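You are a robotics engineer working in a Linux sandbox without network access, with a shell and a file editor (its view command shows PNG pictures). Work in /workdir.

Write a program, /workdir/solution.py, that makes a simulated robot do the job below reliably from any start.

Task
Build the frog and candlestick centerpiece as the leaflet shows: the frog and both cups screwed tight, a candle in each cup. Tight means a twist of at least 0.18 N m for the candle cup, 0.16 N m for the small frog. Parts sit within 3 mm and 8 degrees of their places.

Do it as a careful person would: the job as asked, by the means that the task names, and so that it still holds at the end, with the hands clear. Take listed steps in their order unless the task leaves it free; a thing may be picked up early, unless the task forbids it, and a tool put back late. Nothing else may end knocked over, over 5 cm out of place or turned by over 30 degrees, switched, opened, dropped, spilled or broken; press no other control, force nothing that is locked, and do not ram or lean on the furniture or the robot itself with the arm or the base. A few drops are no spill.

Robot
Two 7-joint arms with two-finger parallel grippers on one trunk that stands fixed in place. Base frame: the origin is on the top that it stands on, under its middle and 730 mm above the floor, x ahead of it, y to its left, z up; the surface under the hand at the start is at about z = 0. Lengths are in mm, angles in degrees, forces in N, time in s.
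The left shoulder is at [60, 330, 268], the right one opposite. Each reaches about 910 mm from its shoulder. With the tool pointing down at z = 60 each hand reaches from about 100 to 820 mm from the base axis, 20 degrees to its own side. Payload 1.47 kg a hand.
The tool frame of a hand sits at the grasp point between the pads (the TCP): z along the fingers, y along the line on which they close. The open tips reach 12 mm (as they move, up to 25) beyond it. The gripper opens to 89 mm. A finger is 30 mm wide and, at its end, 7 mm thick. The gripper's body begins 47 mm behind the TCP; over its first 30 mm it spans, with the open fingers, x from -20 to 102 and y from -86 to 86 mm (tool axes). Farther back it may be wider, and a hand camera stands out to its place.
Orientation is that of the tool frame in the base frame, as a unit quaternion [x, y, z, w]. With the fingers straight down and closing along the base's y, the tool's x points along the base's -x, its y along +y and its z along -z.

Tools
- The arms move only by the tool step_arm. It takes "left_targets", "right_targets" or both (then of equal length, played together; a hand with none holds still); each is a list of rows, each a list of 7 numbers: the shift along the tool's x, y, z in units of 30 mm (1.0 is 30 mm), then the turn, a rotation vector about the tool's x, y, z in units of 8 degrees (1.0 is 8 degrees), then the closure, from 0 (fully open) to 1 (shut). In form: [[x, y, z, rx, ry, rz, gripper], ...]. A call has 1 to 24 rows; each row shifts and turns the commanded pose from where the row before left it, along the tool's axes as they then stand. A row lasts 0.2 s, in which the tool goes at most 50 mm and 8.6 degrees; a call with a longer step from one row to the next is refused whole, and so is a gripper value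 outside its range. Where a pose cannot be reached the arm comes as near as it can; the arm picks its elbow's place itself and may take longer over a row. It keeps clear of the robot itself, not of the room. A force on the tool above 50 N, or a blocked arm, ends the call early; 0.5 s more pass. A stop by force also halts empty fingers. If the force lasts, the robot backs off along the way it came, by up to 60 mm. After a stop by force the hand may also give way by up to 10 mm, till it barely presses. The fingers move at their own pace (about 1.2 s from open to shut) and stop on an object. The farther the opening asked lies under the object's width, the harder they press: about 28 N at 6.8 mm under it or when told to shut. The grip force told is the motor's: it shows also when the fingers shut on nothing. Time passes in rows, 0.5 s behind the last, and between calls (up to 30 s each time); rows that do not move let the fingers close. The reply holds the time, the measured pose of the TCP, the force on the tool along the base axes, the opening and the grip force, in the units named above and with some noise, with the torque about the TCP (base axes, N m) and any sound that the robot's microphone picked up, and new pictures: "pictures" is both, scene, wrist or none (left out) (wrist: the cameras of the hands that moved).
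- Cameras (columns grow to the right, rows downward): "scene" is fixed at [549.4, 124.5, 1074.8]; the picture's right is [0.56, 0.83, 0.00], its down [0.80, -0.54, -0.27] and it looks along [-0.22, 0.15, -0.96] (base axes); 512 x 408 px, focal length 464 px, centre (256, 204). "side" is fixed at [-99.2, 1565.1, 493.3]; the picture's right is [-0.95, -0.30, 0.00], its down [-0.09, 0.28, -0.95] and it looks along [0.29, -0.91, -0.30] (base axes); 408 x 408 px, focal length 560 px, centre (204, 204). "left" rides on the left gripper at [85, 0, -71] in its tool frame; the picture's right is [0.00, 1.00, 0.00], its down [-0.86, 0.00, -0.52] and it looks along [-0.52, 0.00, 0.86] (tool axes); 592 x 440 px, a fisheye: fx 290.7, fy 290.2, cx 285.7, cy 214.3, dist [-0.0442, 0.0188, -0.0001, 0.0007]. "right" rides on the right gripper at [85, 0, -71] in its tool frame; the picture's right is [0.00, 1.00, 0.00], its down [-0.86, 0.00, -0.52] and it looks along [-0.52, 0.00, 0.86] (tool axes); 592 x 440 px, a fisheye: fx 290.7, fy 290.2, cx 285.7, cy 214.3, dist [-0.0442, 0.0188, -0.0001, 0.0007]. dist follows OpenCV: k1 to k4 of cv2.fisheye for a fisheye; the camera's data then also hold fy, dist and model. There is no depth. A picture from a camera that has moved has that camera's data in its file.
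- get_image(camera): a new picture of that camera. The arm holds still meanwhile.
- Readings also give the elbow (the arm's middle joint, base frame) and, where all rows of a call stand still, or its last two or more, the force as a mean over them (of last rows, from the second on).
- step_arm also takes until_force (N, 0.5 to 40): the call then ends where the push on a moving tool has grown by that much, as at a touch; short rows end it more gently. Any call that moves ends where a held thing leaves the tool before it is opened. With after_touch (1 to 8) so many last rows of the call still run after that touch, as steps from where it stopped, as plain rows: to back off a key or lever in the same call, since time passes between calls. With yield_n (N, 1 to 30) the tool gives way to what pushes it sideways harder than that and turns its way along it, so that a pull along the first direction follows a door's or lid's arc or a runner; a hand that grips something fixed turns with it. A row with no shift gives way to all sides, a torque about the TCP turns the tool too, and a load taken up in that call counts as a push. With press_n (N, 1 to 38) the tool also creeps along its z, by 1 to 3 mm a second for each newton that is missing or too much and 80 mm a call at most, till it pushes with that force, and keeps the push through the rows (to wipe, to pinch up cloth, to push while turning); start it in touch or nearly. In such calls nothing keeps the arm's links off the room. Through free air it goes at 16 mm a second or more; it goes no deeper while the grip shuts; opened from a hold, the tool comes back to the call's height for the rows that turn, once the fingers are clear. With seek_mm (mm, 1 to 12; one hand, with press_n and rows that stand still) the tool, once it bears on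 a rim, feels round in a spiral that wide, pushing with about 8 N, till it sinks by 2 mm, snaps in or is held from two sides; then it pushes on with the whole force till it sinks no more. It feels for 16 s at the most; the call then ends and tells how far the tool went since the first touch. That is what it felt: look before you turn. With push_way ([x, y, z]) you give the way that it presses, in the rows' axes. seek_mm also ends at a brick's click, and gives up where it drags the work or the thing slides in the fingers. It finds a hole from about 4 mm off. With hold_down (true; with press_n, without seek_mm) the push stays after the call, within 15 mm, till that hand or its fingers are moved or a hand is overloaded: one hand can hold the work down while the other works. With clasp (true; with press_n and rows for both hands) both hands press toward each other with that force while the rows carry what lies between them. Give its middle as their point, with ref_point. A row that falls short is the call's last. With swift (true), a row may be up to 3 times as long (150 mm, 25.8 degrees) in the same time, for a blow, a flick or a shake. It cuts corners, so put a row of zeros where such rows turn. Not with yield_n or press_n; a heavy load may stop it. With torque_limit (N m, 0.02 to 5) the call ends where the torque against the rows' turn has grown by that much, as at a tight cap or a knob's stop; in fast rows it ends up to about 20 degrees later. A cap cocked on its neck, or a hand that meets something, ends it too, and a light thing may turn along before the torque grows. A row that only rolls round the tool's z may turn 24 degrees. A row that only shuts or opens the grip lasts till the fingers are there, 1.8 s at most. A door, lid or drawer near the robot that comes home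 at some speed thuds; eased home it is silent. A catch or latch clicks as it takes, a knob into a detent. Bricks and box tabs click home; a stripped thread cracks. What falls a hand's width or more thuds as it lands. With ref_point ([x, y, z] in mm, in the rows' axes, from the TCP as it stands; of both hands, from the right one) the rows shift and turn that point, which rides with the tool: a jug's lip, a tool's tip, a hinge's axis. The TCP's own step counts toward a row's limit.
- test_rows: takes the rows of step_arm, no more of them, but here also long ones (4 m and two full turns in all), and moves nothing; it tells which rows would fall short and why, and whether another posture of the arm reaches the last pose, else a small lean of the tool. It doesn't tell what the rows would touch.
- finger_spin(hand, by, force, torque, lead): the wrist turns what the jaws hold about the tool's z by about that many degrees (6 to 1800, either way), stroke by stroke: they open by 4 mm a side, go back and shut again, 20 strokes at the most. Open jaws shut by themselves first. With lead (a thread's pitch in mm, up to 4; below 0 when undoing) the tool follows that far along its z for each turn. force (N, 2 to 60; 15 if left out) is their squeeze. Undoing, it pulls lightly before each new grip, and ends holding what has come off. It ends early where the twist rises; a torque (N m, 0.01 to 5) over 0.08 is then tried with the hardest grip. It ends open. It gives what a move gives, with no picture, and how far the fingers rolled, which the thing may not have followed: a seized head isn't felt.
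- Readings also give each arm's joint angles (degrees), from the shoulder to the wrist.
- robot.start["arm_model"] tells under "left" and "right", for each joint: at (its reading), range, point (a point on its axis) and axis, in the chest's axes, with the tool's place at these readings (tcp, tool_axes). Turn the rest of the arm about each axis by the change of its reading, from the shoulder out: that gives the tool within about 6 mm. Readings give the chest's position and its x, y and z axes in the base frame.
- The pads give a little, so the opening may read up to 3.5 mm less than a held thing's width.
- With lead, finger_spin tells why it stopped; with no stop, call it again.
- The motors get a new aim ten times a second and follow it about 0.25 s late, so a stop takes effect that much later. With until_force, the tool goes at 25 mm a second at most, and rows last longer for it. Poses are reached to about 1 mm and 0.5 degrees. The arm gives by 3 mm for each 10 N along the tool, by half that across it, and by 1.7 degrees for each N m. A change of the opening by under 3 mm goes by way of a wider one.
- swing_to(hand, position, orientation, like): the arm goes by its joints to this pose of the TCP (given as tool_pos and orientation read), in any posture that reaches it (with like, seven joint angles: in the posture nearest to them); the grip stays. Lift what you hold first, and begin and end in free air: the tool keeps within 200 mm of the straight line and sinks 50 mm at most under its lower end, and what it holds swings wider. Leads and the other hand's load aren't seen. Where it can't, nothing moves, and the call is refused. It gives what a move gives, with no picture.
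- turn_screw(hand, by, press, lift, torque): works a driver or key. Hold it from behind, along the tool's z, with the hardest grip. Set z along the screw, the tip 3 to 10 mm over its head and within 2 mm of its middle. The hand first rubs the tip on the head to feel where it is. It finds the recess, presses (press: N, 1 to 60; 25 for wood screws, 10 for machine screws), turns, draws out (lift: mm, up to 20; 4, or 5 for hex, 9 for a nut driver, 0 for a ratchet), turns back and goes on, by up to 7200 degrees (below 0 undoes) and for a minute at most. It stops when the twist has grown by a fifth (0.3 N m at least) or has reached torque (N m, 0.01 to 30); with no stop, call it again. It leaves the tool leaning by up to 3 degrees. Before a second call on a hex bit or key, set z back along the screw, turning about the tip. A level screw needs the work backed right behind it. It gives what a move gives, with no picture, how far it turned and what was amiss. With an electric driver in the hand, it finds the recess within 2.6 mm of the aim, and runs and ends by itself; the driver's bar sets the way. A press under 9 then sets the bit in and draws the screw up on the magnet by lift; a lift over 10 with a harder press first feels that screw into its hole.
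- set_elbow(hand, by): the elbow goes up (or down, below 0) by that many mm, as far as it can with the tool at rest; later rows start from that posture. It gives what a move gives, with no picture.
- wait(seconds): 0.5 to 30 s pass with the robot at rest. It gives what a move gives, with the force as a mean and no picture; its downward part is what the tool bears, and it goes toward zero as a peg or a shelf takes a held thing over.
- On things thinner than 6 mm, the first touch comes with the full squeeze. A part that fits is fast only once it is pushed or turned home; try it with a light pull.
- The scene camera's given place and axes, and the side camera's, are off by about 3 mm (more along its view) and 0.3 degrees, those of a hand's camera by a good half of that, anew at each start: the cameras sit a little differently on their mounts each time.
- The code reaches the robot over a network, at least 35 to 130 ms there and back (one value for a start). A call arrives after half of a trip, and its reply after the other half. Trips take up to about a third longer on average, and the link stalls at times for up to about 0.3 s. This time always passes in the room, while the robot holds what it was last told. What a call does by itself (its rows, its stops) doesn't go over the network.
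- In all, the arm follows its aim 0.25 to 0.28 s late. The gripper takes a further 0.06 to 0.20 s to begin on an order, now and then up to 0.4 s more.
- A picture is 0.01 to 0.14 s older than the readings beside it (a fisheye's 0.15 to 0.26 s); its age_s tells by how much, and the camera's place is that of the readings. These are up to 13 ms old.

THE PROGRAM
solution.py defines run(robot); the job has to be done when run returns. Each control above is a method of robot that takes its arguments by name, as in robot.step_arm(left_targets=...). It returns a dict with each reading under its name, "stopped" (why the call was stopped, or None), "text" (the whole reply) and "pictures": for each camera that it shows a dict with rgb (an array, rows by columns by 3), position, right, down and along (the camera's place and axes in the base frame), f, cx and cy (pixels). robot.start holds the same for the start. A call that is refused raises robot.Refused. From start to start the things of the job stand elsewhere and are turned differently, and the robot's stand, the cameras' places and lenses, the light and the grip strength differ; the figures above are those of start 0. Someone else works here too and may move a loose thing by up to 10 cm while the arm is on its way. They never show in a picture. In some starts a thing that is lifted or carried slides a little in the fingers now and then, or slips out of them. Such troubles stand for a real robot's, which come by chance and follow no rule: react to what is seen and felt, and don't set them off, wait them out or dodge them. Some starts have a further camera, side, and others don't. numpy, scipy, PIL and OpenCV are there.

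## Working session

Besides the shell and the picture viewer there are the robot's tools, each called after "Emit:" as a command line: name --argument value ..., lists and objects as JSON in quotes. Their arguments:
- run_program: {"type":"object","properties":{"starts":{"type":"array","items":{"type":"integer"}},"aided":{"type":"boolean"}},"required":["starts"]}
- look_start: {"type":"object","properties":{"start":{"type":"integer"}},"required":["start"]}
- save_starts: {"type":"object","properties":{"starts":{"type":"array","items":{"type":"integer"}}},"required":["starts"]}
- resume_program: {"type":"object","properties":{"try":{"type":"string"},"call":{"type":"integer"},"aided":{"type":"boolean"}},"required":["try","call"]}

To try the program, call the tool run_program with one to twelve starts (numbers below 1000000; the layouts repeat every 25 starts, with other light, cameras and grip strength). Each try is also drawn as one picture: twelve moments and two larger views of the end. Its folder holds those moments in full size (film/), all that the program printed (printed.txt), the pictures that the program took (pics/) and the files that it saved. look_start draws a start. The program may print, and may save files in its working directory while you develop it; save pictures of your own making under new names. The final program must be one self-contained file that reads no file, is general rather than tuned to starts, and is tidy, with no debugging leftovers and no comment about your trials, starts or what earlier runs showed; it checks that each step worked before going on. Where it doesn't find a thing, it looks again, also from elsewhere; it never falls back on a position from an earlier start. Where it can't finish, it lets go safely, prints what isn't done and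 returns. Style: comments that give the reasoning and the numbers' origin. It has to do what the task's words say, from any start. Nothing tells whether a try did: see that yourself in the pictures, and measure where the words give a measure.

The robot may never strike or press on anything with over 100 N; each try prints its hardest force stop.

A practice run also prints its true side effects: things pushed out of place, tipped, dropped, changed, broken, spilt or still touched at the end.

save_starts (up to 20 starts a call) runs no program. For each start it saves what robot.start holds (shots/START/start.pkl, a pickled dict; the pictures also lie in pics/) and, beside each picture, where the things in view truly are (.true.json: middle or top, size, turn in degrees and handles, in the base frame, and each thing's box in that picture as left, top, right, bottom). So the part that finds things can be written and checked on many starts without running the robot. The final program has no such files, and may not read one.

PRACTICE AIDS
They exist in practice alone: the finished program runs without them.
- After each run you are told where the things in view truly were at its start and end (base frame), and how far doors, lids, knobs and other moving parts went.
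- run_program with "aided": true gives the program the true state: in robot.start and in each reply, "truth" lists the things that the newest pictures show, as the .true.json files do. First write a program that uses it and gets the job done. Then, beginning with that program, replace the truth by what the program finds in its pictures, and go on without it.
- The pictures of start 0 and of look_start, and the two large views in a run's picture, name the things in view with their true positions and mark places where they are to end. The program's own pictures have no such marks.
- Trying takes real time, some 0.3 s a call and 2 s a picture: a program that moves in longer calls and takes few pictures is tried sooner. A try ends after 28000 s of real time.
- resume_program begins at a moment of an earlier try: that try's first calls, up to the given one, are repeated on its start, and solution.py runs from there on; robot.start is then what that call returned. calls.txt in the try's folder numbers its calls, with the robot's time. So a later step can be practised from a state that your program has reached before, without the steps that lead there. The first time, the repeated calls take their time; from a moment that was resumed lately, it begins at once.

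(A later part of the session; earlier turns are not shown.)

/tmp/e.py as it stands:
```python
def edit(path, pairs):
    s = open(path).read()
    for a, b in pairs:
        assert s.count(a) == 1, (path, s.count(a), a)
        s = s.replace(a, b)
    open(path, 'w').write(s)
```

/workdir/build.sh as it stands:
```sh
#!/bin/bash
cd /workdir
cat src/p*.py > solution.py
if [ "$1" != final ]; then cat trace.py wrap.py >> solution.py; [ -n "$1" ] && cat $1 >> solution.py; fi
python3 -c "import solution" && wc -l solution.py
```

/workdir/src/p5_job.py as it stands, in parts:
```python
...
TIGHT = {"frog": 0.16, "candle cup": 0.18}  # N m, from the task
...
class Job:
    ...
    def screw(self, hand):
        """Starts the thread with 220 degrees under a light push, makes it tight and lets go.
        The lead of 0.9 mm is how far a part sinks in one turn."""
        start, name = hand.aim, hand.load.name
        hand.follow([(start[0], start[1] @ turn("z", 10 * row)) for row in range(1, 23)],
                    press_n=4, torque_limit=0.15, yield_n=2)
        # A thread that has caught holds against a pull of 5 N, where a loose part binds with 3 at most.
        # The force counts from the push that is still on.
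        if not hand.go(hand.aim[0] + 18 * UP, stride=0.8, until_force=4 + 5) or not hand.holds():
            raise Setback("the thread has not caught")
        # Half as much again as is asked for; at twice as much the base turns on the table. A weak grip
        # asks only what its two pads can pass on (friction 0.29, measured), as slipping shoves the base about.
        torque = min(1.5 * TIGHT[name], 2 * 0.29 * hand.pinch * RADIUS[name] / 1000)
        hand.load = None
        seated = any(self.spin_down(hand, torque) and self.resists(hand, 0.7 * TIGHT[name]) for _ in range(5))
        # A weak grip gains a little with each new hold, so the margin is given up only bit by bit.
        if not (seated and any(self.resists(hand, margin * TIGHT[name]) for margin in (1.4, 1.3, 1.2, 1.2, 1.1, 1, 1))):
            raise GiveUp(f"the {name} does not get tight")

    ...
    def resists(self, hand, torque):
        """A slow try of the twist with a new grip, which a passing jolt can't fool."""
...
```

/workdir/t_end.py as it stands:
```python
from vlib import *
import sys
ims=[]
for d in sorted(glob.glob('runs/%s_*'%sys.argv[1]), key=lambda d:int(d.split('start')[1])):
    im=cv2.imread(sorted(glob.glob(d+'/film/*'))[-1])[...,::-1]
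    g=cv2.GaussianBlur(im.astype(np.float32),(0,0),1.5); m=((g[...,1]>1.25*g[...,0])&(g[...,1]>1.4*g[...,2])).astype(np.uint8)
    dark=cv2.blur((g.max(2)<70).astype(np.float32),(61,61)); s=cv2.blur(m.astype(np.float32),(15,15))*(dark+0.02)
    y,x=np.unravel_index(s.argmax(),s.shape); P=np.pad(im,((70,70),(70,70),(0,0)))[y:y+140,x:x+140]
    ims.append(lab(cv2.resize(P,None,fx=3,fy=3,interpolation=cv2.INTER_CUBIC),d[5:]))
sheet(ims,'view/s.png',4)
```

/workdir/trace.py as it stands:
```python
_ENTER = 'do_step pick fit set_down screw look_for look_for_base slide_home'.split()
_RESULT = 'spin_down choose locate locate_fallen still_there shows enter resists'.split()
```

```bash
cd /workdir; for r in 037_start46 037_start14; do echo $r; sed -n '/PHASE B/,$p' runs/$r/log.txt | grep "turned\|PHASE\|SPEED\|FREE\|slow\|rest" | cut -c13- | sed 's/ *turned \([-0-9.]*\) of \([-0-9.]*\)  T \([-0-9.]*\)  lag [-0-9.]* */ \2:\3/' | tr -d '\n' | sed 's/\(SPEED\|FREE\|slow\|rest\)/\n\1/g' | sed 's/ -[0-9.]*:[-0-9.]*//g; s/0\.0:/_/g; s/\.0:/:/g'; echo; done
```

```text
037_start46
PHASE B 
rest _0.12 _0.04 _-0.01 _0.05
slow 2:0.21 2:0.15 2:0.13 2:0.24 2:0.21 2:0.23 2:0.15 2:0.28
rest _0.15 _0.10 _0.07 _0.12 _0.03
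SPEED 1 limit 0.18 _0.01 1_-0.08STOP _-0.11 _-0.03
SPEED 1 limit 0.22 _-0.09 1_-0.15STOP _-0.06 _-0.05
SPEED 1 limit 0.27 _0.05 1_0.13 _0.13 _0.06
SPEED 2 limit 0.18 _0.01 2_-0.11STOP _-0.10 _-0.04
SPEED 2 limit 0.22 _-0.04 2_-0.07STOP _-0.04 _-0.06
SPEED 2 limit 0.27 _-0.06 2_0.13 _0.09 _0.08
SPEED 4 limit 0.18 _-0.01 32:-0.12STOP _-0.06 _-0.04
SPEED 4 limit 0.22 _0.06 32:0.16 _0.02 _0.03
SPEED 4 limit 0.27 _0.04 32:0.14 _0.10 _0.13
SPEED 8 limit 0.18 _-0.05 4_-0.11STOP _-0.07 _-0.03
SPEED 8 limit 0.22 _-0.02 4_0.15 _0.11 _0.06
SPEED 8 limit 0.27 _-0.10 4_0.14 _0.08 _0.05
FREE SLIP 2 6:0.21 6:0.18 6:0.12 6:0.15 6:0.14 6:0.12 6:0.19 6:0.16
FREE SLIP 5 15:0.13 15:0.24 15:0.08 15:0.16 15:0.14 15:0.20 15:0.15 15:0.20
037_start14
PHASE B 
rest _0.12 _0.03 _0.03 _0.04
slow 2:0.19 2:0.18 2:0.28 2:0.20 2:0.27 2:0.24 2:0.21 2:0.13
rest _0.10 _0.12 _0.10 _0.09 _0.08
SPEED 1 limit 0.18 _0.03 1_-0.17STOP _-0.09 _-0.08
SPEED 1 limit 0.22 _-0.01 1_-0.16STOP _-0.12 _-0.10
SPEED 1 limit 0.27 _0.03 1_0.17 _0.11 _0.11
SPEED 2 limit 0.18 _0.00 2_-0.28STOP _-0.16 _-0.07
SPEED 2 limit 0.22 _0.00 2_-0.25STOP _-0.19 _-0.14
SPEED 2 limit 0.27 _-0.01 2_-0.29STOP _-0.18 _-0.13
SPEED 4 limit 0.18 _-0.06 32:-0.21STOP _-0.15 _-0.07
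SPEED 4 limit 0.22 _0.05 32:-0.17STOP _-0.12 _-0.05
SPEED 4 limit 0.27 _-0.01 32:-0.21STOP _-0.15 _-0.07
SPEED 8 limit 0.18 _-0.01 4_-0.23STOP _-0.18 _-0.07
SPEED 8 limit 0.22 _-0.03 4_-0.08STOP _-0.06 _-0.05
SPEED 8 limit 0.27 _-0.01 4_-0.15STOP _-0.08 _-0.09
FREE SLIP 2 6:0.17 6:0.25 6:0.13 6:0.16 6:0.23 6:0.22 6:0.26 6:0.20
FREE SLIP 5 15:0.17 15:0.14 15:0.14 15:0.24 15:0.12 15:0.26 15:0.17 15:0.24
```

```bash
cd /workdir; python3 - <<'E'
import sys; sys.path.insert(0,'/tmp')
from e import edit
edit('src/p5_job.py', [
('''        if not (seated and any(self.resists(hand, margin * TIGHT[name]) for margin in (1.4, 1.3, 1.2, 1.2, 1.1, 1, 1))):
''','''        margins = 1.4, 1.3, 1.2, 1.2, 1.1, 1.1, 1, 1, 1, 1
        if not (seated and any(self.resists(hand, margin * TIGHT[name]) for margin in margins)):
''')])
E
./build.sh; awk 'length>120' src/*.py; cp -r src old/src_045
```

```text
1852 solution.py
```

Emit:
run_program --starts '[62,70,71,72,73,74,75,76,77,78,79,80]' --aided true

```text
start 62: the program ran to its end; ended at 1200 s after 659 calls; force stops 0; side effects: none; picture: runs/045_start62/film.png
truly, at the start (base frame, mm): three-rod base middle [305.0, -178.0, 90.0], turned -88.0 degrees; round foot middle [112.0, -144.0, 9.0], turned 64.0 degrees; ball bead middle [397.0, -258.0, 15.0], turned 175.0 degrees; vase spindle middle [434.0, 56.0, 26.0], turned 13.0 degrees; spacer ring middle [275.0, 37.0, 5.0], turned -8.0 degrees; spool spindle middle [504.0, 81.0, 15.0], turned 37.0 degrees; drip pan middle [60.0, -546.0, 6.0], turned -165.0 degrees; finial foot middle [280.0, -560.0, 9.0], turned -9.0 degrees; tapered stem middle [58.0, 70.0, 11.0], turned 32.0 degrees; finial collar middle [182.0, -58.0, 5.0], turned 179.0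 degrees; finial ball middle [511.0, -553.0, 25.0], turned -64.0 degrees; round foot middle [199.0, -225.0, 9.0], turned 134.0 degrees; vase spindle middle [381.0, -560.0, 26.0], turned -67.0 degrees; ball bead middle [405.0, -92.0, 15.0], turned -178.0 degrees; drip pan middle [171.0, -377.0, 6.0], turned 77.0 degrees; short candle middle [485.0, -667.0, 44.0], turned 105.0 degrees
truly, at the end (base frame, mm): three-rod base middle [299.0, -180.0, 90.0], turned -89.0 degrees; round foot middle [296.0, -75.0, 31.0], turned 37.0 degrees; ball bead middle [302.0, -285.0, 106.0], turned 174.0 degrees; vase spindle middle [296.0, -76.0, 95.0], turned 18.0 degrees; spacer ring middle [296.0, -76.0, 125.0], turned -11.0 degrees; spool spindle middle [297.0, -75.0, 145.0], turned 39.0 degrees; drip pan middle [297.0, -75.0, 165.0], turned -29.0 degrees; finial foot middle [299.0, -179.0, 30.0], turned 80.0 degrees; tapered stem middle [299.0, -179.0, 50.0], turned -6.0 degrees; finial collar middle [298.0, -180.0, 66.0], turned 144.0 degrees; finial ball middle [298.0, -180.0, 96.0], turned -6.0 degrees; round foot middle [302.0, -285.0, 31.0], turned 93.0 degrees; vase spindle middle [301.0, -285.0, 66.0], turned 5.0 degrees; ball bead middle [296.0, -75.0, 54.0], turned -168.0 degrees; drip pan middle [302.0, -285.0, 126.0], turned 111.0 degrees; short candle middle [296.0, -75.0, 228.0], turned -170.0 degrees
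t=1200 Done.

start 70: the program ran to its end; ended at 1158 s after 652 calls; force stops 0; side effects: none; picture: runs/045_start70/film.png
truly, at the start (base frame, mm): three-rod base middle [350.0, -124.0, 90.0], turned -87.0 degrees; round foot middle [246.0, -103.0, 9.0], turned -106.0 degrees; ball bead middle [110.0, -583.0, 15.0], turned 16.0 degrees; vase spindle middle [412.0, 92.0, 26.0], turned 152.0 degrees; spacer ring middle [256.0, -207.0, 5.0], turned 156.0 degrees; spool spindle middle [248.0, 161.0, 15.0], turned 32.0 degrees; drip pan middle [238.0, -293.0, 6.0], turned -177.0 degrees; finial foot middle [533.0, -420.0, 9.0], turned -58.0 degrees; tapered stem middle [446.0, 7.0, 11.0], turned -113.0 degrees; finial collar middle [446.0, -130.0, 5.0], turned -164.0 degrees; finial ball middle [161.0, -449.0, 25.0], turned 36.0 degrees; round foot middle [276.0, -365.0, 9.0], turned -167.0 degrees; vase spindle middle [117.0, -119.0, 26.0], turned 109.0 degrees; ball bead middle [274.0, 92.0, 15.0], turned -9.0 degrees; drip pan middle [271.0, -473.0, 6.0], turned -99.0 degrees; short candle middle [511.0, -512.0, 44.0], turned 35.0 degrees
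truly, at the end (base frame, mm): three-rod base middle [344.0, -128.0, 90.0], turned -88.0 degrees; round foot middle [340.0, -22.0, 31.0], turned -108.0 degrees; ball bead middle [349.0, -232.0, 106.0], turned 114.0 degrees; vase spindle middle [341.0, -23.0, 95.0], turned 147.0 degrees; spacer ring middle [341.0, -23.0, 125.0], turned 122.0 degrees; spool spindle middle [341.0, -23.0, 145.0], turned 10.0 degrees; drip pan middle [349.0, -233.0, 126.0], turned -161.0 degrees; finial foot middle [344.0, -128.0, 30.0], turned -33.0 degrees; tapered stem middle [345.0, -128.0, 50.0], turned -117.0 degrees; finial collar middle [345.0, -128.0, 66.0], turned -157.0 degrees; finial ball middle [345.0, -128.0, 96.0], turned 120.0 degrees; round foot middle [348.0, -232.0, 31.0], turned -140.0 degrees; vase spindle middle [348.0, -232.0, 66.0], turned 50.0 degrees; ball bead middle [340.0, -23.0, 54.0], turned -33.0 degrees; drip pan middle [339.0, -22.0, 165.0], turned -17.0 degrees; short candle middle [340.0, -22.0, 228.0], turned 105.0 degrees
t=1158 Done.

start 71: the program ran to its end; ended at 1253 s after 682 calls; force stops 0; side effects: none; picture: runs/045_start71/film.png
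truly, at the start (base frame, mm): three-rod base middle [350.0, 65.0, 90.0], turned -90.0 degrees; round foot middle [318.0, 434.0, 9.0], turned 167.0 degrees; ball bead middle [153.0, -256.0, 15.0], turned 16.0 degrees; vase spindle middle [491.0, 382.0, 26.0], turned -114.0 degrees; spacer ring middle [207.0, -95.0, 5.0], turned -146.0 degrees; spool spindle middle [250.0, 245.0, 15.0], turned -110.0 degrees; drip pan middle [108.0, 160.0, 6.0], turned -174.0 degrees; finial foot middle [95.0, -160.0, 9.0], turned 177.0 degrees; tapered stem middle [236.0, 178.0, 11.0], turned 39.0 degrees; finial collar middle [163.0, 324.0, 5.0], turned 105.0 degrees; finial ball middle [382.0, -278.0, 25.0], turned 174.0 degrees; round foot middle [471.0, -211.0, 9.0], turned 110.0 degrees; vase spindle middle [259.0, -25.0, 26.0], turned -117.0 degrees; ball bead middle [447.0, 94.0, 15.0], turned 133.0 degrees; drip pan middle [192.0, 103.0, 6.0], turned 28.0 degrees; short candle middle [305.0, -205.0, 44.0], turned -28.0 degrees
truly, at the end (base frame, mm): three-rod base middle [345.0, 69.0, 90.0], turned -90.0 degrees; round foot middle [344.0, 175.0, 31.0], turned 120.0 degrees; ball bead middle [346.0, -36.0, 106.0], turned 24.0 degrees; vase spindle middle [345.0, 174.0, 95.0], turned -163.0 degrees; spacer ring middle [344.0, 174.0, 125.0], turned -105.0 degrees; spool spindle middle [344.0, 174.0, 145.0], turned -135.0 degrees; drip pan middle [346.0, -35.0, 126.0], turned -152.0 degrees; finial foot middle [345.0, 70.0, 30.0], turned 158.0 degrees; tapered stem middle [346.0, 69.0, 50.0], turned 19.0 degrees; finial collar middle [345.0, 70.0, 66.0], turned 63.0 degrees; finial ball middle [344.0, 70.0, 96.0], turned -166.0 degrees; round foot middle [345.0, -36.0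, 31.0], turned 114.0 degrees; vase spindle middle [346.0, -35.0, 66.0], turned -11.0 degrees; ball bead middle [344.0, 174.0, 54.0], turned 149.0 degrees; drip pan middle [344.0, 174.0, 165.0], turned 59.0 degrees; short candle middle [344.0, 174.0, 228.0], turned 8.0 degrees
t=522 vase spindle: the vase spindle is not where it was
t=1253 Done.

start 72: the program ran to its end; ended at 1214 s after 676 calls; force stops 0; side effects: none; picture: runs/045_start72/film.png
truly, at the start (base frame, mm): three-rod base middle [420.0, -155.0, 90.0], turned -84.0 degrees; round foot middle [129.0, 34.0, 9.0], turned 174.0 degrees; ball bead middle [520.0, -482.0, 15.0], turned 10.0 degrees; vase spindle middle [292.0, 78.0, 26.0], turned 108.0 degrees; spacer ring middle [467.0, 61.0, 5.0], turned -103.0 degrees; spool spindle middle [493.0, 211.0, 15.0], turned 74.0 degrees; drip pan middle [154.0, -559.0, 6.0], turned -116.0 degrees; finial foot middle [216.0, -479.0, 9.0], turned -1.0 degrees; tapered stem middle [208.0, -29.0, 11.0], turned 176.0 degrees; finial collar middle [127.0, -112.0, 5.0], turned -118.0 degrees; finial ball middle [392.0, -422.0, 25.0], turned -135.0 degrees; round foot middle [131.0, -418.0, 9.0], turned 11.0 degrees; vase spindle middle [208.0, -324.0, 26.0], turned -80.0 degrees; ball bead middle [559.0, 130.0, 15.0], turned 19.0 degrees; drip pan middle [293.0, -461.0, 6.0], turned 26.0 degrees; short candle middle [268.0, -282.0, 44.0], turned -162.0 degrees
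truly, at the end (base frame, mm): three-rod base middle [414.0, -156.0, 90.0], turned -84.0 degrees; round foot middle [403.0, -52.0, 31.0], turned 160.0 degrees; ball bead middle [426.0, -261.0, 106.0], turned 39.0 degrees; vase spindle middle [403.0, -52.0, 95.0], turned 86.0 degrees; spacer ring middle [402.0, -52.0, 125.0], turned -109.0 degrees; spool spindle middle [404.0, -52.0, 145.0], turned 61.0 degrees; drip pan middle [426.0, -261.0, 126.0], turned -93.0 degrees; finial foot middle [415.0, -157.0, 30.0], turned 62.0 degrees; tapered stem middle [415.0, -156.0, 50.0], turned 138.0 degrees; finial collar middle [415.0, -156.0, 66.0], turned -167.0 degrees; finial ball middle [414.0, -156.0, 96.0], turned -94.0 degrees; round foot middle [426.0, -260.0, 31.0], turned 63.0 degrees; vase spindle middle [425.0, -261.0, 66.0], turned -65.0 degrees; ball bead middle [403.0, -52.0, 54.0], turned 16.0 degrees; drip pan middle [402.0, -52.0, 165.0], turned 94.0 degrees; short candle middle [426.0, -261.0, 189.0], turned -160.0 degrees
t=782 the drip pan has slipped
t=839 candle cup: something has been moved
t=1214 Done.

start 73: the program ran to its end; ended at 1235 s after 660 calls; force stops 0; side effects: none; picture: runs/045_start73/film.png
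truly, at the start (base frame, mm): three-rod base middle [322.0, -141.0, 90.0], turned 88.0 degrees; round foot middle [204.0, -226.0, 9.0], turned -80.0 degrees; ball bead middle [246.0, -354.0, 15.0], turned 52.0 degrees; vase spindle middle [466.0, 168.0, 26.0], turned -3.0 degrees; spacer ring middle [92.0, -34.0, 5.0], turned 170.0 degrees; spool spindle middle [111.0, 211.0, 15.0], turned 10.0 degrees; drip pan middle [353.0, -466.0, 6.0], turned 81.0 degrees; finial foot middle [74.0, -215.0, 9.0], turned -105.0 degrees; tapered stem middle [74.0, 61.0, 11.0], turned 39.0 degrees; finial collar middle [152.0, -9.0, 5.0], turned 155.0 degrees; finial ball middle [574.0, -512.0, 25.0], turned 82.0 degrees; round foot middle [149.0, -472.0, 9.0], turned -9.0 degrees; vase spindle middle [419.0, -317.0, 26.0], turned 4.0 degrees; ball bead middle [219.0, -22.0, 15.0], turned 35.0 degrees; drip pan middle [464.0, -230.0, 6.0], turned -22.0 degrees; short candle middle [482.0, -353.0, 44.0], turned -151.0 degrees
truly, at the end (base frame, mm): three-rod base middle [319.0, -134.0, 90.0], turned 87.0 degrees; round foot middle [313.0, -239.0, 31.0], turned -126.0 degrees; ball bead middle [324.0, -29.0, 106.0], turned 108.0 degrees; vase spindle middle [324.0, -29.0, 66.0], turned -10.0 degrees; spacer ring middle [314.0, -239.0, 125.0], turned -164.0 degrees; spool spindle middle [313.0, -239.0, 145.0], turned 82.0 degrees; drip pan middle [324.0, -29.0, 126.0], turned 154.0 degrees; finial foot middle [319.0, -134.0, 30.0], turned -134.0 degrees; tapered stem middle [320.0, -134.0, 50.0], turned 2.0 degrees; finial collar middle [319.0, -133.0, 66.0], turned 145.0 degrees; finial ball middle [320.0, -134.0, 96.0], turned 146.0 degrees; round foot middle [324.0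, -29.0, 31.0], turned 75.0 degrees; vase spindle middle [313.0, -239.0, 95.0], turned 34.0 degrees; ball bead middle [313.0, -239.0, 54.0], turned -12.0 degrees; drip pan middle [313.0, -238.0, 165.0], turned -44.0 degrees; short candle middle [325.0, -29.0, 189.0], turned -89.0 degrees
t=98 finial foot: the fingers did not get round the part
t=1235 Done.

start 74: the program ran to its end; ended at 267 s after 186 calls; force stops 0; side effects: none; picture: runs/045_start74/film.png
truly, at the start (base frame, mm): three-rod base middle [309.0, 69.0, 90.0], turned -86.0 degrees; round foot middle [468.0, 328.0, 9.0], turned 165.0 degrees; ball bead middle [386.0, -351.0, 15.0], turned 153.0 degrees; vase spindle middle [87.0, 90.0, 26.0], turned 56.0 degrees; spacer ring middle [409.0, 4.0, 5.0], turned -128.0 degrees; spool spindle middle [365.0, 329.0, 15.0], turned 33.0 degrees; drip pan middle [284.0, -274.0, 6.0], turned 3.0 degrees; finial foot middle [265.0, -170.0, 9.0], turned 29.0 degrees; tapered stem middle [201.0, 241.0, 11.0], turned -2.0 degrees; finial collar middle [134.0, 403.0, 5.0], turned 89.0 degrees; finial ball middle [429.0, -201.0, 25.0], turned -82.0 degrees; round foot middle [355.0, -235.0, 9.0], turned -7.0 degrees; vase spindle middle [361.0, -157.0, 26.0], turned 80.0 degrees; ball bead middle [125.0, 257.0, 15.0], turned 94.0 degrees; drip pan middle [43.0, 228.0, 6.0], turned -152.0 degrees; short candle middle [147.0, -250.0, 44.0], turned -7.0 degrees
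truly, at the end (base frame, mm): three-rod base middle [309.0, 69.0, 90.0], turned -86.0 degrees; round foot middle [468.0, 328.0, 9.0], turned 165.0 degrees; ball bead middle [386.0, -351.0, 15.0], turned 153.0 degrees; vase spindle middle [87.0, 90.0, 26.0], turned 56.0 degrees; spacer ring middle [409.0, 4.0, 5.0], turned -128.0 degrees; spool spindle middle [365.0, 329.0, 15.0], turned 33.0 degrees; drip pan middle [284.0, -274.0, 6.0], turned 3.0 degrees; finial foot middle [308.0, 70.0, 31.0], turned 44.0 degrees; tapered stem middle [310.0, 69.0, 50.0], turned -36.0 degrees; finial collar middle [77.0, 365.0, 5.0], turned 97.0 degrees; finial ball middle [429.0, -201.0, 25.0], turned -82.0 degrees; round foot middle [355.0, -235.0, 9.0], turned -7.0 degrees; vase spindle middle [361.0, -157.0, 26.0], turned 80.0 degrees; ball bead middle [125.0, 257.0, 15.0], turned 94.0 degrees; drip pan middle [43.0, 228.0, 6.0], turned -152.0 degrees; short candle middle [147.0, -250.0, 44.0], turned -7.0 degrees
t=187 finial collar: the finial collar is not between the fingers
t=192 finial collar: the finial collar is not where it was
t=263 Stopped: GiveUp('the finial collar was not found')
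t=267 Not done: finial collar on the middle rod, finial ball on the middle rod, frog on the middle rod, round foot on the tall rod, ball bead on the tall rod, vase spindle on the tall rod, spacer ring on the tall rod, spool spindle on the tall rod, drip pan on the tall rod, round foot on the short rod, vase spindle on the short rod, ball bead on the short rod, drip pan on the short rod, candle cup on the tall rod, candle cup on the short rod, candle on the short rod, candle on the tall rod

start 75: the program ran to its end; ended at 1234 s after 670 calls; force stops 0; side effects: none; picture: runs/045_start75/film.png
truly, at the start (base frame, mm): three-rod base middle [345.0, 381.0, 90.0], turned -89.0 degrees; round foot middle [486.0, 611.0, 9.0], turned -21.0 degrees; ball bead middle [254.0, 52.0, 15.0], turned -145.0 degrees; vase spindle middle [97.0, 730.0, 26.0], turned -47.0 degrees; spacer ring middle [376.0, 180.0, 5.0], turned 165.0 degrees; spool spindle middle [265.0, 661.0, 15.0], turned 180.0 degrees; drip pan middle [458.0, -48.0, 6.0], turned -61.0 degrees; finial foot middle [155.0, 126.0, 9.0], turned 28.0 degrees; tapered stem middle [227.0, 479.0, 11.0], turned 47.0 degrees; finial collar middle [391.0, 592.0, 5.0], turned 175.0 degrees; finial ball middle [460.0, 238.0, 25.0], turned 100.0 degrees; round foot middle [356.0, -6.0, 9.0], turned -115.0 degrees; vase spindle middle [256.0, 144.0, 26.0], turned -159.0 degrees; ball bead middle [465.0, 419.0, 15.0], turned 72.0 degrees; drip pan middle [127.0, -19.0, 6.0], turned 166.0 degrees; short candle middle [397.0, 74.0, 44.0], turned -28.0 degrees
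truly, at the end (base frame, mm): three-rod base middle [340.0, 381.0, 90.0], turned -89.0 degrees; round foot middle [338.0, 487.0, 31.0], turned -33.0 degrees; ball bead middle [338.0, 486.0, 54.0], turned -54.0 degrees; vase spindle middle [342.0, 276.0, 66.0], turned -138.0 degrees; spacer ring middle [338.0, 486.0, 125.0], turned -140.0 degrees; spool spindle middle [338.0, 486.0, 145.0], turned 151.0 degrees; drip pan middle [337.0, 487.0, 165.0], turned 11.0 degrees; finial foot middle [340.0, 382.0, 30.0], turned 105.0 degrees; tapered stem middle [340.0, 381.0, 50.0], turned 22.0 degrees; finial collar middle [340.0, 381.0, 66.0], turned 157.0 degrees; finial ball middle [340.0, 381.0, 96.0], turned 134.0 degrees; round foot middle [342.0, 276.0, 31.0], turned -86.0 degrees; vase spindle middle [338.0, 485.0, 95.0], turned -90.0 degrees; ball bead middle [342.0, 275.0, 106.0], turned 28.0 degrees; drip pan middle [342.0, 275.0, 126.0], turned -176.0 degrees; short candle middle [343.0, 276.0, 189.0], turned -2.0 degrees
t=1234 Done.

start 76: the program ran to its end; ended at 1196 s after 680 calls; force stops 0; side effects: none; picture: runs/045_start76/film.png
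truly, at the start (base frame, mm): three-rod base middle [321.0, -129.0, 90.0], turned 90.0 degrees; round foot middle [143.0, 113.0, 9.0], turned 4.0 degrees; ball bead middle [213.0, -72.0, 15.0], turned -166.0 degrees; vase spindle middle [290.0, 151.0, 26.0], turned -145.0 degrees; spacer ring middle [85.0, -116.0, 5.0], turned 85.0 degrees; spool spindle middle [355.0, 124.0, 15.0], turned 122.0 degrees; drip pan middle [261.0, -383.0, 6.0], turned 54.0 degrees; finial foot middle [439.0, -217.0, 9.0], turned 108.0 degrees; tapered stem middle [203.0, 34.0, 11.0], turned -68.0 degrees; finial collar middle [370.0, 227.0, 5.0], turned 79.0 degrees; finial ball middle [219.0, -488.0, 25.0], turned -118.0 degrees; round foot middle [78.0, -548.0, 9.0], turned 23.0 degrees; vase spindle middle [395.0, -531.0, 26.0], turned -175.0 degrees; ball bead middle [280.0, 284.0, 15.0], turned -84.0 degrees; drip pan middle [413.0, -296.0, 6.0], turned 98.0 degrees; short candle middle [156.0, -277.0, 44.0], turned 11.0 degrees
truly, at the end (base frame, mm): three-rod base middle [318.0, -130.0, 90.0], turned 90.0 degrees; round foot middle [318.0, -24.0, 31.0], turned -5.0 degrees; ball bead middle [318.0, -235.0, 54.0], turned 146.0 degrees; vase spindle middle [318.0, -234.0, 95.0], turned 159.0 degrees; spacer ring middle [318.0, -235.0, 125.0], turned 32.0 degrees; spool spindle middle [318.0, -235.0, 145.0], turned 84.0 degrees; drip pan middle [319.0, -25.0, 126.0], turned 118.0 degrees; finial foot middle [319.0, -130.0, 30.0], turned 130.0 degrees; tapered stem middle [319.0, -130.0, 50.0], turned -102.0 degrees; finial ball middle [318.0, -129.0, 96.0], turned -38.0 degrees; round foot middle [318.0, -234.0, 31.0], turned 124.0 degrees; vase spindle middle [319.0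, -24.0, 66.0], turned -100.0 degrees; ball bead middle [320.0, -24.0, 106.0], turned -105.0 degrees; drip pan middle [318.0, -235.0, 165.0], turned 112.0 degrees; short candle middle [317.0, -235.0, 228.0], turned -7.0 degrees; short candle middle [319.0, -25.0, 189.0], turned 68.0 degrees
t=1196 Done.

start 77: the program ran to its end; ended at 1341 s after 733 calls; force stops 0; side effects: none; picture: runs/045_start77/film.png
truly, at the start (base frame, mm): three-rod base middle [346.0, 8.0, 90.0], turned -94.0 degrees; round foot middle [248.0, 291.0, 9.0], turned 36.0 degrees; ball bead middle [480.0, -278.0, 15.0], turned 70.0 degrees; vase spindle middle [250.0, 35.0, 26.0], turned -129.0 degrees; spacer ring middle [213.0, -279.0, 5.0], turned 22.0 degrees; spool spindle middle [412.0, 253.0, 15.0], turned -87.0 degrees; drip pan middle [524.0, -345.0, 6.0], turned 92.0 degrees; finial foot middle [133.0, -402.0, 9.0], turned 97.0 degrees; tapered stem middle [171.0, 94.0, 11.0], turned 5.0 degrees; finial collar middle [38.0, 128.0, 5.0], turned -15.0 degrees; finial ball middle [392.0, -231.0, 25.0], turned -154.0 degrees; round foot middle [192.0, -177.0, 9.0], turned -120.0 degrees; vase spindle middle [302.0, -268.0, 26.0], turned -35.0 degrees; ball bead middle [470.0, 239.0, 15.0], turned 142.0 degrees; drip pan middle [103.0, 53.0, 6.0], turned 14.0 degrees; short candle middle [215.0, -399.0, 44.0], turned 61.0 degrees
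truly, at the end (base frame, mm): three-rod base middle [342.0, 9.0, 90.0], turned -93.0 degrees; round foot middle [336.0, -95.0, 31.0], turned -9.0 degrees; ball bead middle [336.0, -97.0, 106.0], turned 117.0 degrees; vase spindle middle [335.0, -96.0, 66.0], turned -109.0 degrees; spacer ring middle [349.0, 114.0, 125.0], turned 1.0 degrees; spool spindle middle [348.0, 113.0, 145.0], turned -111.0 degrees; drip pan middle [349.0, 114.0, 165.0], turned 151.0 degrees; finial foot middle [342.0, 9.0, 30.0], turned 173.0 degrees; tapered stem middle [342.0, 9.0, 50.0], turned -22.0 degrees; finial collar middle [343.0, 9.0, 66.0], turned 63.0 degrees; finial ball middle [343.0, 9.0, 96.0], turned -112.0 degrees; round foot middle [348.0, 114.0, 31.0], turned -151.0 degrees; vase spindle middle [349.0, 114.0, 95.0], turned -2.0 degrees; ball bead middle [348.0, 114.0, 54.0], turned 115.0 degrees; drip pan middle [337.0, -96.0, 126.0], turned 31.0 degrees; short candle middle [348.0, 114.0, 228.0], turned 142.0 degrees
t=209 finial ball: the finial ball is not where it was
t=621 spacer ring: out of reach
t=884 the drip pan has slipped
t=1341 Done.

start 78: the program ran to its end; ended at 1149 s after 644 calls; force stops 0; side effects: none; picture: runs/045_start78/film.png
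truly, at the start (base frame, mm): three-rod base middle [343.0, -231.0, 90.0], turned -90.0 degrees; round foot middle [243.0, 161.0, 9.0], turned -36.0 degrees; ball bead middle [117.0, -225.0, 15.0], turned 76.0 degrees; vase spindle middle [388.0, 56.0, 26.0], turned -1.0 degrees; spacer ring middle [222.0, -361.0, 5.0], turned 127.0 degrees; spool spindle middle [432.0, -124.0, 15.0], turned 61.0 degrees; drip pan middle [581.0, -502.0, 6.0], turned -85.0 degrees; finial foot middle [136.0, -431.0, 9.0], turned 50.0 degrees; tapered stem middle [614.0, 53.0, 11.0], turned -10.0 degrees; finial collar middle [199.0, -170.0, 5.0], turned 118.0 degrees; finial ball middle [413.0, -509.0, 25.0], turned -1.0 degrees; round foot middle [404.0, -608.0, 9.0], turned -57.0 degrees; vase spindle middle [342.0, -484.0, 26.0], turned 174.0 degrees; ball bead middle [309.0, -35.0, 15.0], turned 99.0 degrees; drip pan middle [120.0, -56.0, 6.0], turned -153.0 degrees; short candle middle [522.0, -549.0, 44.0], turned -102.0 degrees
truly, at the end (base frame, mm): three-rod base middle [340.0, -232.0, 90.0], turned -90.0 degrees; round foot middle [340.0, -126.0, 31.0], turned -64.0 degrees; ball bead middle [340.0, -337.0, 106.0], turned 13.0 degrees; vase spindle middle [340.0, -126.0, 95.0], turned -18.0 degrees; spacer ring middle [341.0, -126.0, 125.0], turned 173.0 degrees; spool spindle middle [340.0, -126.0, 145.0], turned 67.0 degrees; drip pan middle [340.0, -126.0, 165.0], turned 39.0 degrees; finial foot middle [340.0, -232.0, 30.0], turned 120.0 degrees; tapered stem middle [341.0, -231.0, 50.0], turned -83.0 degrees; finial collar middle [340.0, -232.0, 66.0], turned 87.0 degrees; finial ball middle [340.0, -232.0, 96.0], turned 45.0 degrees; round foot middle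 [340.0, -336.0, 31.0], turned -37.0 degrees; vase spindle middle [339.0, -336.0, 66.0], turned -140.0 degrees; ball bead middle [341.0, -127.0, 54.0], turned 87.0 degrees; drip pan middle [340.0, -337.0, 126.0], turned -162.0 degrees; short candle middle [340.0, -126.0, 228.0], turned -41.0 degrees
t=1149 Done.

start 79: the program ran to its end; ended at 1314 s after 741 calls; force stops 0; side effects: none; picture: runs/045_start79/film.png
truly, at the start (base frame, mm): three-rod base middle [334.0, -336.0, 90.0], turned -89.0 degrees; round foot middle [130.0, -5.0, 9.0], turned 34.0 degrees; ball bead middle [215.0, -627.0, 15.0], turned -162.0 degrees; vase spindle middle [451.0, -380.0, 26.0], turned -111.0 degrees; spacer ring middle [235.0, -328.0, 5.0], turned -92.0 degrees; spool spindle middle [430.0, -178.0, 15.0], turned -25.0 degrees; drip pan middle [440.0, -722.0, 6.0], turned -178.0 degrees; finial foot middle [118.0, -554.0, 9.0], turned 174.0 degrees; tapered stem middle [330.0, 67.0, 11.0], turned 144.0 degrees; finial collar middle [216.0, 9.0, 5.0], turned -143.0 degrees; finial ball middle [116.0, -439.0, 25.0], turned -158.0 degrees; round foot middle [200.0, -540.0, 9.0], turned -59.0 degrees; vase spindle middle [425.0, -271.0, 26.0], turned -120.0 degrees; ball bead middle [391.0, -55.0, 15.0], turned 107.0 degrees; drip pan middle [209.0, -151.0, 6.0], turned 43.0 degrees; short candle middle [409.0, -569.0, 44.0], turned -60.0 degrees
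truly, at the end (base frame, mm): three-rod base middle [329.0, -335.0, 90.0], turned -90.0 degrees; round foot middle [329.0, -440.0, 31.0], turned -12.0 degrees; ball bead middle [328.0, -230.0, 54.0], turned -80.0 degrees; vase spindle middle [329.0, -441.0, 66.0], turned -105.0 degrees; spacer ring middle [328.0, -230.0, 125.0], turned 176.0 degrees; spool spindle middle [329.0, -230.0, 145.0], turned -28.0 degrees; drip pan middle [328.0, -230.0, 165.0], turned -112.0 degrees; finial foot middle [328.0, -336.0, 30.0], turned -145.0 degrees; tapered stem middle [329.0, -336.0, 50.0], turned 84.0 degrees; finial collar middle [328.0, -335.0, 66.0], turned 148.0 degrees; finial ball middle [328.0, -336.0, 96.0], turned -97.0 degrees; round foot middle [329.0, -231.0, 31.0], turned 15.0 degrees; vase spindle middle [329.0, -230.0, 95.0], turned -101.0 degrees; ball bead middle [329.0, -441.0, 106.0], turned 45.0 degrees; drip pan middle [329.0, -441.0, 126.0], turned -30.0 degrees; short candle middle [328.0, -230.0, 228.0], turned -5.0 degrees
t=132 tapered stem: the tapered stem is not between the fingers
t=138 tapered stem: the tapered stem is not where it was
t=590 spacer ring: the fingers did not get round the part
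t=609 the spacer ring has slipped
t=1314 Done.

start 80: the program ran to its end; ended at 1225 s after 676 calls; force stops 0; side effects: none; picture: runs/045_start80/film.png
truly, at the start (base frame, mm): three-rod base middle [361.0, 49.0, 90.0], turned -87.0 degrees; round foot middle [457.0, 410.0, 9.0], turned -6.0 degrees; ball bead middle [142.0, 157.0, 15.0], turned -102.0 degrees; vase spindle middle [256.0, 276.0, 26.0], turned -144.0 degrees; spacer ring middle [283.0, 402.0, 5.0], turned 180.0 degrees; spool spindle middle [355.0, 322.0, 15.0], turned -26.0 degrees; drip pan middle [56.0, -95.0, 6.0], turned 129.0 degrees; finial foot middle [118.0, -199.0, 9.0], turned 86.0 degrees; tapered stem middle [459.0, 243.0, 11.0], turned 15.0 degrees; finial collar middle [185.0, 283.0, 5.0], turned 157.0 degrees; finial ball middle [412.0, -254.0, 25.0], turned 149.0 degrees; round foot middle [575.0, -372.0, 9.0], turned -22.0 degrees; vase spindle middle [252.0, -201.0, 26.0], turned 121.0 degrees; ball bead middle [465.0, 14.0, 15.0], turned -132.0 degrees; drip pan middle [224.0, 61.0, 6.0], turned -23.0 degrees; short candle middle [320.0, -137.0, 44.0], turned 45.0 degrees
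truly, at the end (base frame, mm): three-rod base middle [350.0, 48.0, 90.0], turned -89.0 degrees; round foot middle [349.0, 154.0, 31.0], turned -45.0 degrees; ball bead middle [353.0, -56.0, 106.0], turned -89.0 degrees; vase spindle middle [352.0, -56.0, 66.0], turned -144.0 degrees; spacer ring middle [349.0, 153.0, 125.0], turned 129.0 degrees; spool spindle middle [349.0, 153.0, 145.0], turned -58.0 degrees; drip pan middle [352.0, -56.0, 126.0], turned 127.0 degrees; finial foot middle [350.0, 48.0, 30.0], turned 70.0 degrees; tapered stem middle [350.0, 48.0, 50.0], turned 15.0 degrees; finial collar middle [350.0, 49.0, 66.0], turned 143.0 degrees; finial ball middle [350.0, 47.0, 96.0], turned 163.0 degrees; round foot middle [352.0, -57.0, 31.0], turned 50.0 degrees; vase spindle middle [349.0, 153.0, 95.0], turned 156.0 degrees; ball bead middle [349.0, 154.0, 54.0], turned -132.0 degrees; drip pan middle [349.0, 153.0, 165.0], turned 2.0 degrees; short candle middle [352.0, -57.0, 189.0], turned 52.0 degrees
t=1225 Done.
```

```bash
cd /workdir && ls && ls runs | tail -15 && cat build.sh && python3 t_end.py 045
```

```text
_m.py
_old.py
base_exp.py
both.sh
build.sh
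cal0.py
camlib.py
colstat.py
dev.py
exp_a.py
exp_base.py
exp_drop.py
exp_elbow.py
exp_elbow2.py
exp_fall.py
exp_flange.py
exp_frog.py
exp_near.py
exp_pull.py
exp_torque.py
exp_weak.py
fit1.py
kin.py
mont.py
old
pics
prof.py
proto_common.py
proto_fall.py
runs
shots
solution.py
src
start0
surv
t_bore.py
t_cal.py
t_cal2.py
t_cand.py
t_close.py
t_cls.py
t_end.py
t_equiv.py
t_face0.py
t_face1.py
t_face2.py
t_face3.py
t_face4.py
t_face5.py
t_face6.py
t_fall.py
t_fall2.py
t_fall3.py
t_frog2.py
t_frogpics.py
t_inset.py
t_inv.py
t_leaf.py
t_leaf2.py
t_mos.py
t_ov.py
t_over.py
t_plan.py
t_plan2.py
t_pole.py
t_pull.py
t_refit.py
t_ring.py
t_room.py
t_seek.py
t_sheet.py
t_sits.py
t_slide.py
t_surv.py
t_surv2.py
t_tq.py
t_tri.py
t_weak.py
t_x.py
trace.py
truthlib.py
view
vlib.py
wrap.py
044_start56
044_start66
044_start68
045_start62
045_start70
045_start71
045_start72
045_start73
045_start74
045_start75
045_start76
045_start77
045_start78
045_start79
045_start80
#!/bin/bash
cd /workdir
cat src/p*.py > solution.py
if [ "$1" != final ]; then cat trace.py wrap.py >> solution.py; [ -n "$1" ] && cat $1 >> solution.py; fi
python3 -c "import solution" && wc -l solution.py
```

```bash
cd /workdir && grep -h "PRINT" runs/045*/log.txt | grep -v "Done\." | cut -c1-220 | head -60; grep "= resists" runs/045*/log.txt | cut -c1-160 | head -80
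```

```text
 274  522.2 PRINT vase spindle: the vase spindle is not where it was
 497  782.2 PRINT the drip pan has slipped
 541  839.0 PRINT candle cup: something has been moved
  61   97.7 PRINT finial foot: the fingers did not get round the part
 129  186.7 PRINT finial collar: the finial collar is not between the fingers
 134  192.3 PRINT finial collar: the finial collar is not where it was
 185  263.2 PRINT Stopped: GiveUp('the finial collar was not found')
 186  267.0 PRINT Not done: finial collar on the middle rod, finial ball on the middle rod, frog on the middle rod, round foot on the tall rod, ball bead on the tall rod, vase spindle on the tall rod, spacer ring on the 
 146  209.2 PRINT finial ball: the finial ball is not where it was
 352  620.9 PRINT spacer ring: out of reach
 554  883.7 PRINT the drip pan has slipped
  96  131.8 PRINT tapered stem: the tapered stem is not between the fingers
 101  138.5 PRINT tapered stem: the tapered stem is not where it was
 343  590.3 PRINT spacer ring: the fingers did not get round the part
 357  608.9 PRINT the spacer ring has slipped
runs/045_start62/log.txt: 203  406.8   = resists right 0.11 -> True
runs/045_start62/log.txt: 206  410.5   = resists right 0.22 -> True
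runs/045_start62/log.txt: 548  949.8   = resists right 0.13 -> True
runs/045_start62/log.txt: 551  953.4   = resists right 0.25 -> True
runs/045_start62/log.txt: 591 1113.9   = resists right 0.13 -> True
runs/045_start62/log.txt: 594 1117.5   = resists right 0.25 -> True
runs/045_start70/log.txt: 204  392.0   = resists right 0.11 -> True
runs/045_start70/log.txt: 207  395.9   = resists right 0.22 -> True
runs/045_start70/log.txt: 547  918.3   = resists right 0.13 -> True
runs/045_start70/log.txt: 550  922.0   = resists right 0.25 -> True
runs/045_start70/log.txt: 586 1076.2   = resists right 0.13 -> True
runs/045_start70/log.txt: 589 1079.9   = resists right 0.25 -> True
runs/045_start71/log.txt: 200  432.0   = resists left 0.11 -> True
runs/045_start71/log.txt: 203  436.4   = resists left 0.22 -> True
runs/045_start71/log.txt: 553  992.7   = resists left 0.13 -> True
runs/045_start71/log.txt: 556  996.4   = resists left 0.25 -> True
runs/045_start71/log.txt: 616 1174.2   = resists left 0.13 -> True
runs/045_start71/log.txt: 619 1177.9   = resists left 0.25 -> True
runs/045_start72/log.txt: 207  403.5   = resists right 0.11 -> True
runs/045_start72/log.txt: 210  407.6   = resists right 0.22 -> True
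runs/045_start72/log.txt: 571  978.5   = resists right 0.13 -> True
runs/045_start72/log.txt: 574  982.1   = resists right 0.25 -> True
runs/045_start72/log.txt: 610 1131.5   = resists right 0.13 -> True
runs/045_start72/log.txt: 613 1135.1   = resists right 0.25 -> True
runs/045_start73/log.txt: 218  442.0   = resists left 0.11 -> True
runs/045_start73/log.txt: 221  446.2   = resists left 0.22 -> True
runs/045_start73/log.txt: 551  995.0   = resists right 0.13 -> True
runs/045_start73/log.txt: 554  998.8   = resists right 0.25 -> True
runs/045_start73/log.txt: 589 1143.8   = resists right 0.13 -> True
runs/045_start73/log.txt: 592 1147.5   = resists right 0.25 -> True
runs/045_start75/log.txt: 216  416.3   = resists left 0.11 -> True
runs/045_start75/log.txt: 219  420.6   = resists left 0.22 -> True
runs/045_start75/log.txt: 542  962.2   = resists left 0.13 -> True
runs/045_start75/log.txt: 545  965.9   = resists left 0.25 -> True
runs/045_start75/log.txt: 604 1150.9   = resists left 0.13 -> True
runs/045_start75/log.txt: 607 1155.7   = resists left 0.25 -> True
runs/045_start76/log.txt: 233  441.4   = resists right 0.11 -> True
runs/045_start76/log.txt: 236  445.8   = resists right 0.22 -> True
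runs/045_start76/log.txt: 569  950.0   = resists right 0.13 -> True
runs/045_start76/log.txt: 572  953.6   = resists right 0.25 -> True
runs/045_start76/log.txt: 608 1103.8   = resists left 0.13 -> True
runs/045_start76/log.txt: 611 1109.0   = resists left 0.25 -> True
runs/045_start77/log.txt: 235  461.6   = resists right 0.11 -> True
runs/045_start77/log.txt: 238  465.2   = resists right 0.22 -> True
runs/045_start77/log.txt: 624 1089.5   = resists left 0.13 -> True
runs/045_start77/log.txt: 627 1093.3   = resists left 0.25 -> True
runs/045_start77/log.txt: 663 1243.3   = resists left 0.13 -> True
runs/045_start77/log.txt: 666 1247.0   = resists left 0.25 -> True
runs/045_start78/log.txt: 203  396.7   = resists right 0.11 -> True
runs/045_start78/log.txt: 206  400.4   = resists right 0.22 -> True
runs/045_start78/log.txt: 540  918.9   = resists right 0.13 -> True
runs/045_start78/log.txt: 543  922.5   = resists right 0.25 -> True
runs/045_start78/log.txt: 580 1069.6   = resists right 0.13 -> True
runs/045_start78/log.txt: 583 1073.5   = resists right 0.25 -> True
runs/045_start79/log.txt: 236  456.1   = resists right 0.11 -> True
runs/045_start79/log.txt: 239  460.3   = resists right 0.22 -> True
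runs/045_start79/log.txt: 605 1031.6   = resists right 0.13 -> True
runs/045_start79/log.txt: 608 1035.2   = resists right 0.25 -> True
runs/045_start79/log.txt: 671 1227.3   = resists right 0.13 -> True
runs/045_start79/log.txt: 674 1230.9   = resists right 0.25 -> True
runs/045_start80/log.txt: 207  400.5   = resists left 0.11 -> True
runs/045_start80/log.txt: 210  404.7   = resists left 0.22 -> True
runs/045_start80/log.txt: 546  943.6   = resists left 0.13 -> True
runs/045_start80/log.txt: 549  947.2   = resists left 0.25 -> True
runs/045_start80/log.txt: 609 1136.8   = resists left 0.13 -> True
runs/045_start80/log.txt: 612 1140.3   = resists left 0.25 -> True
```

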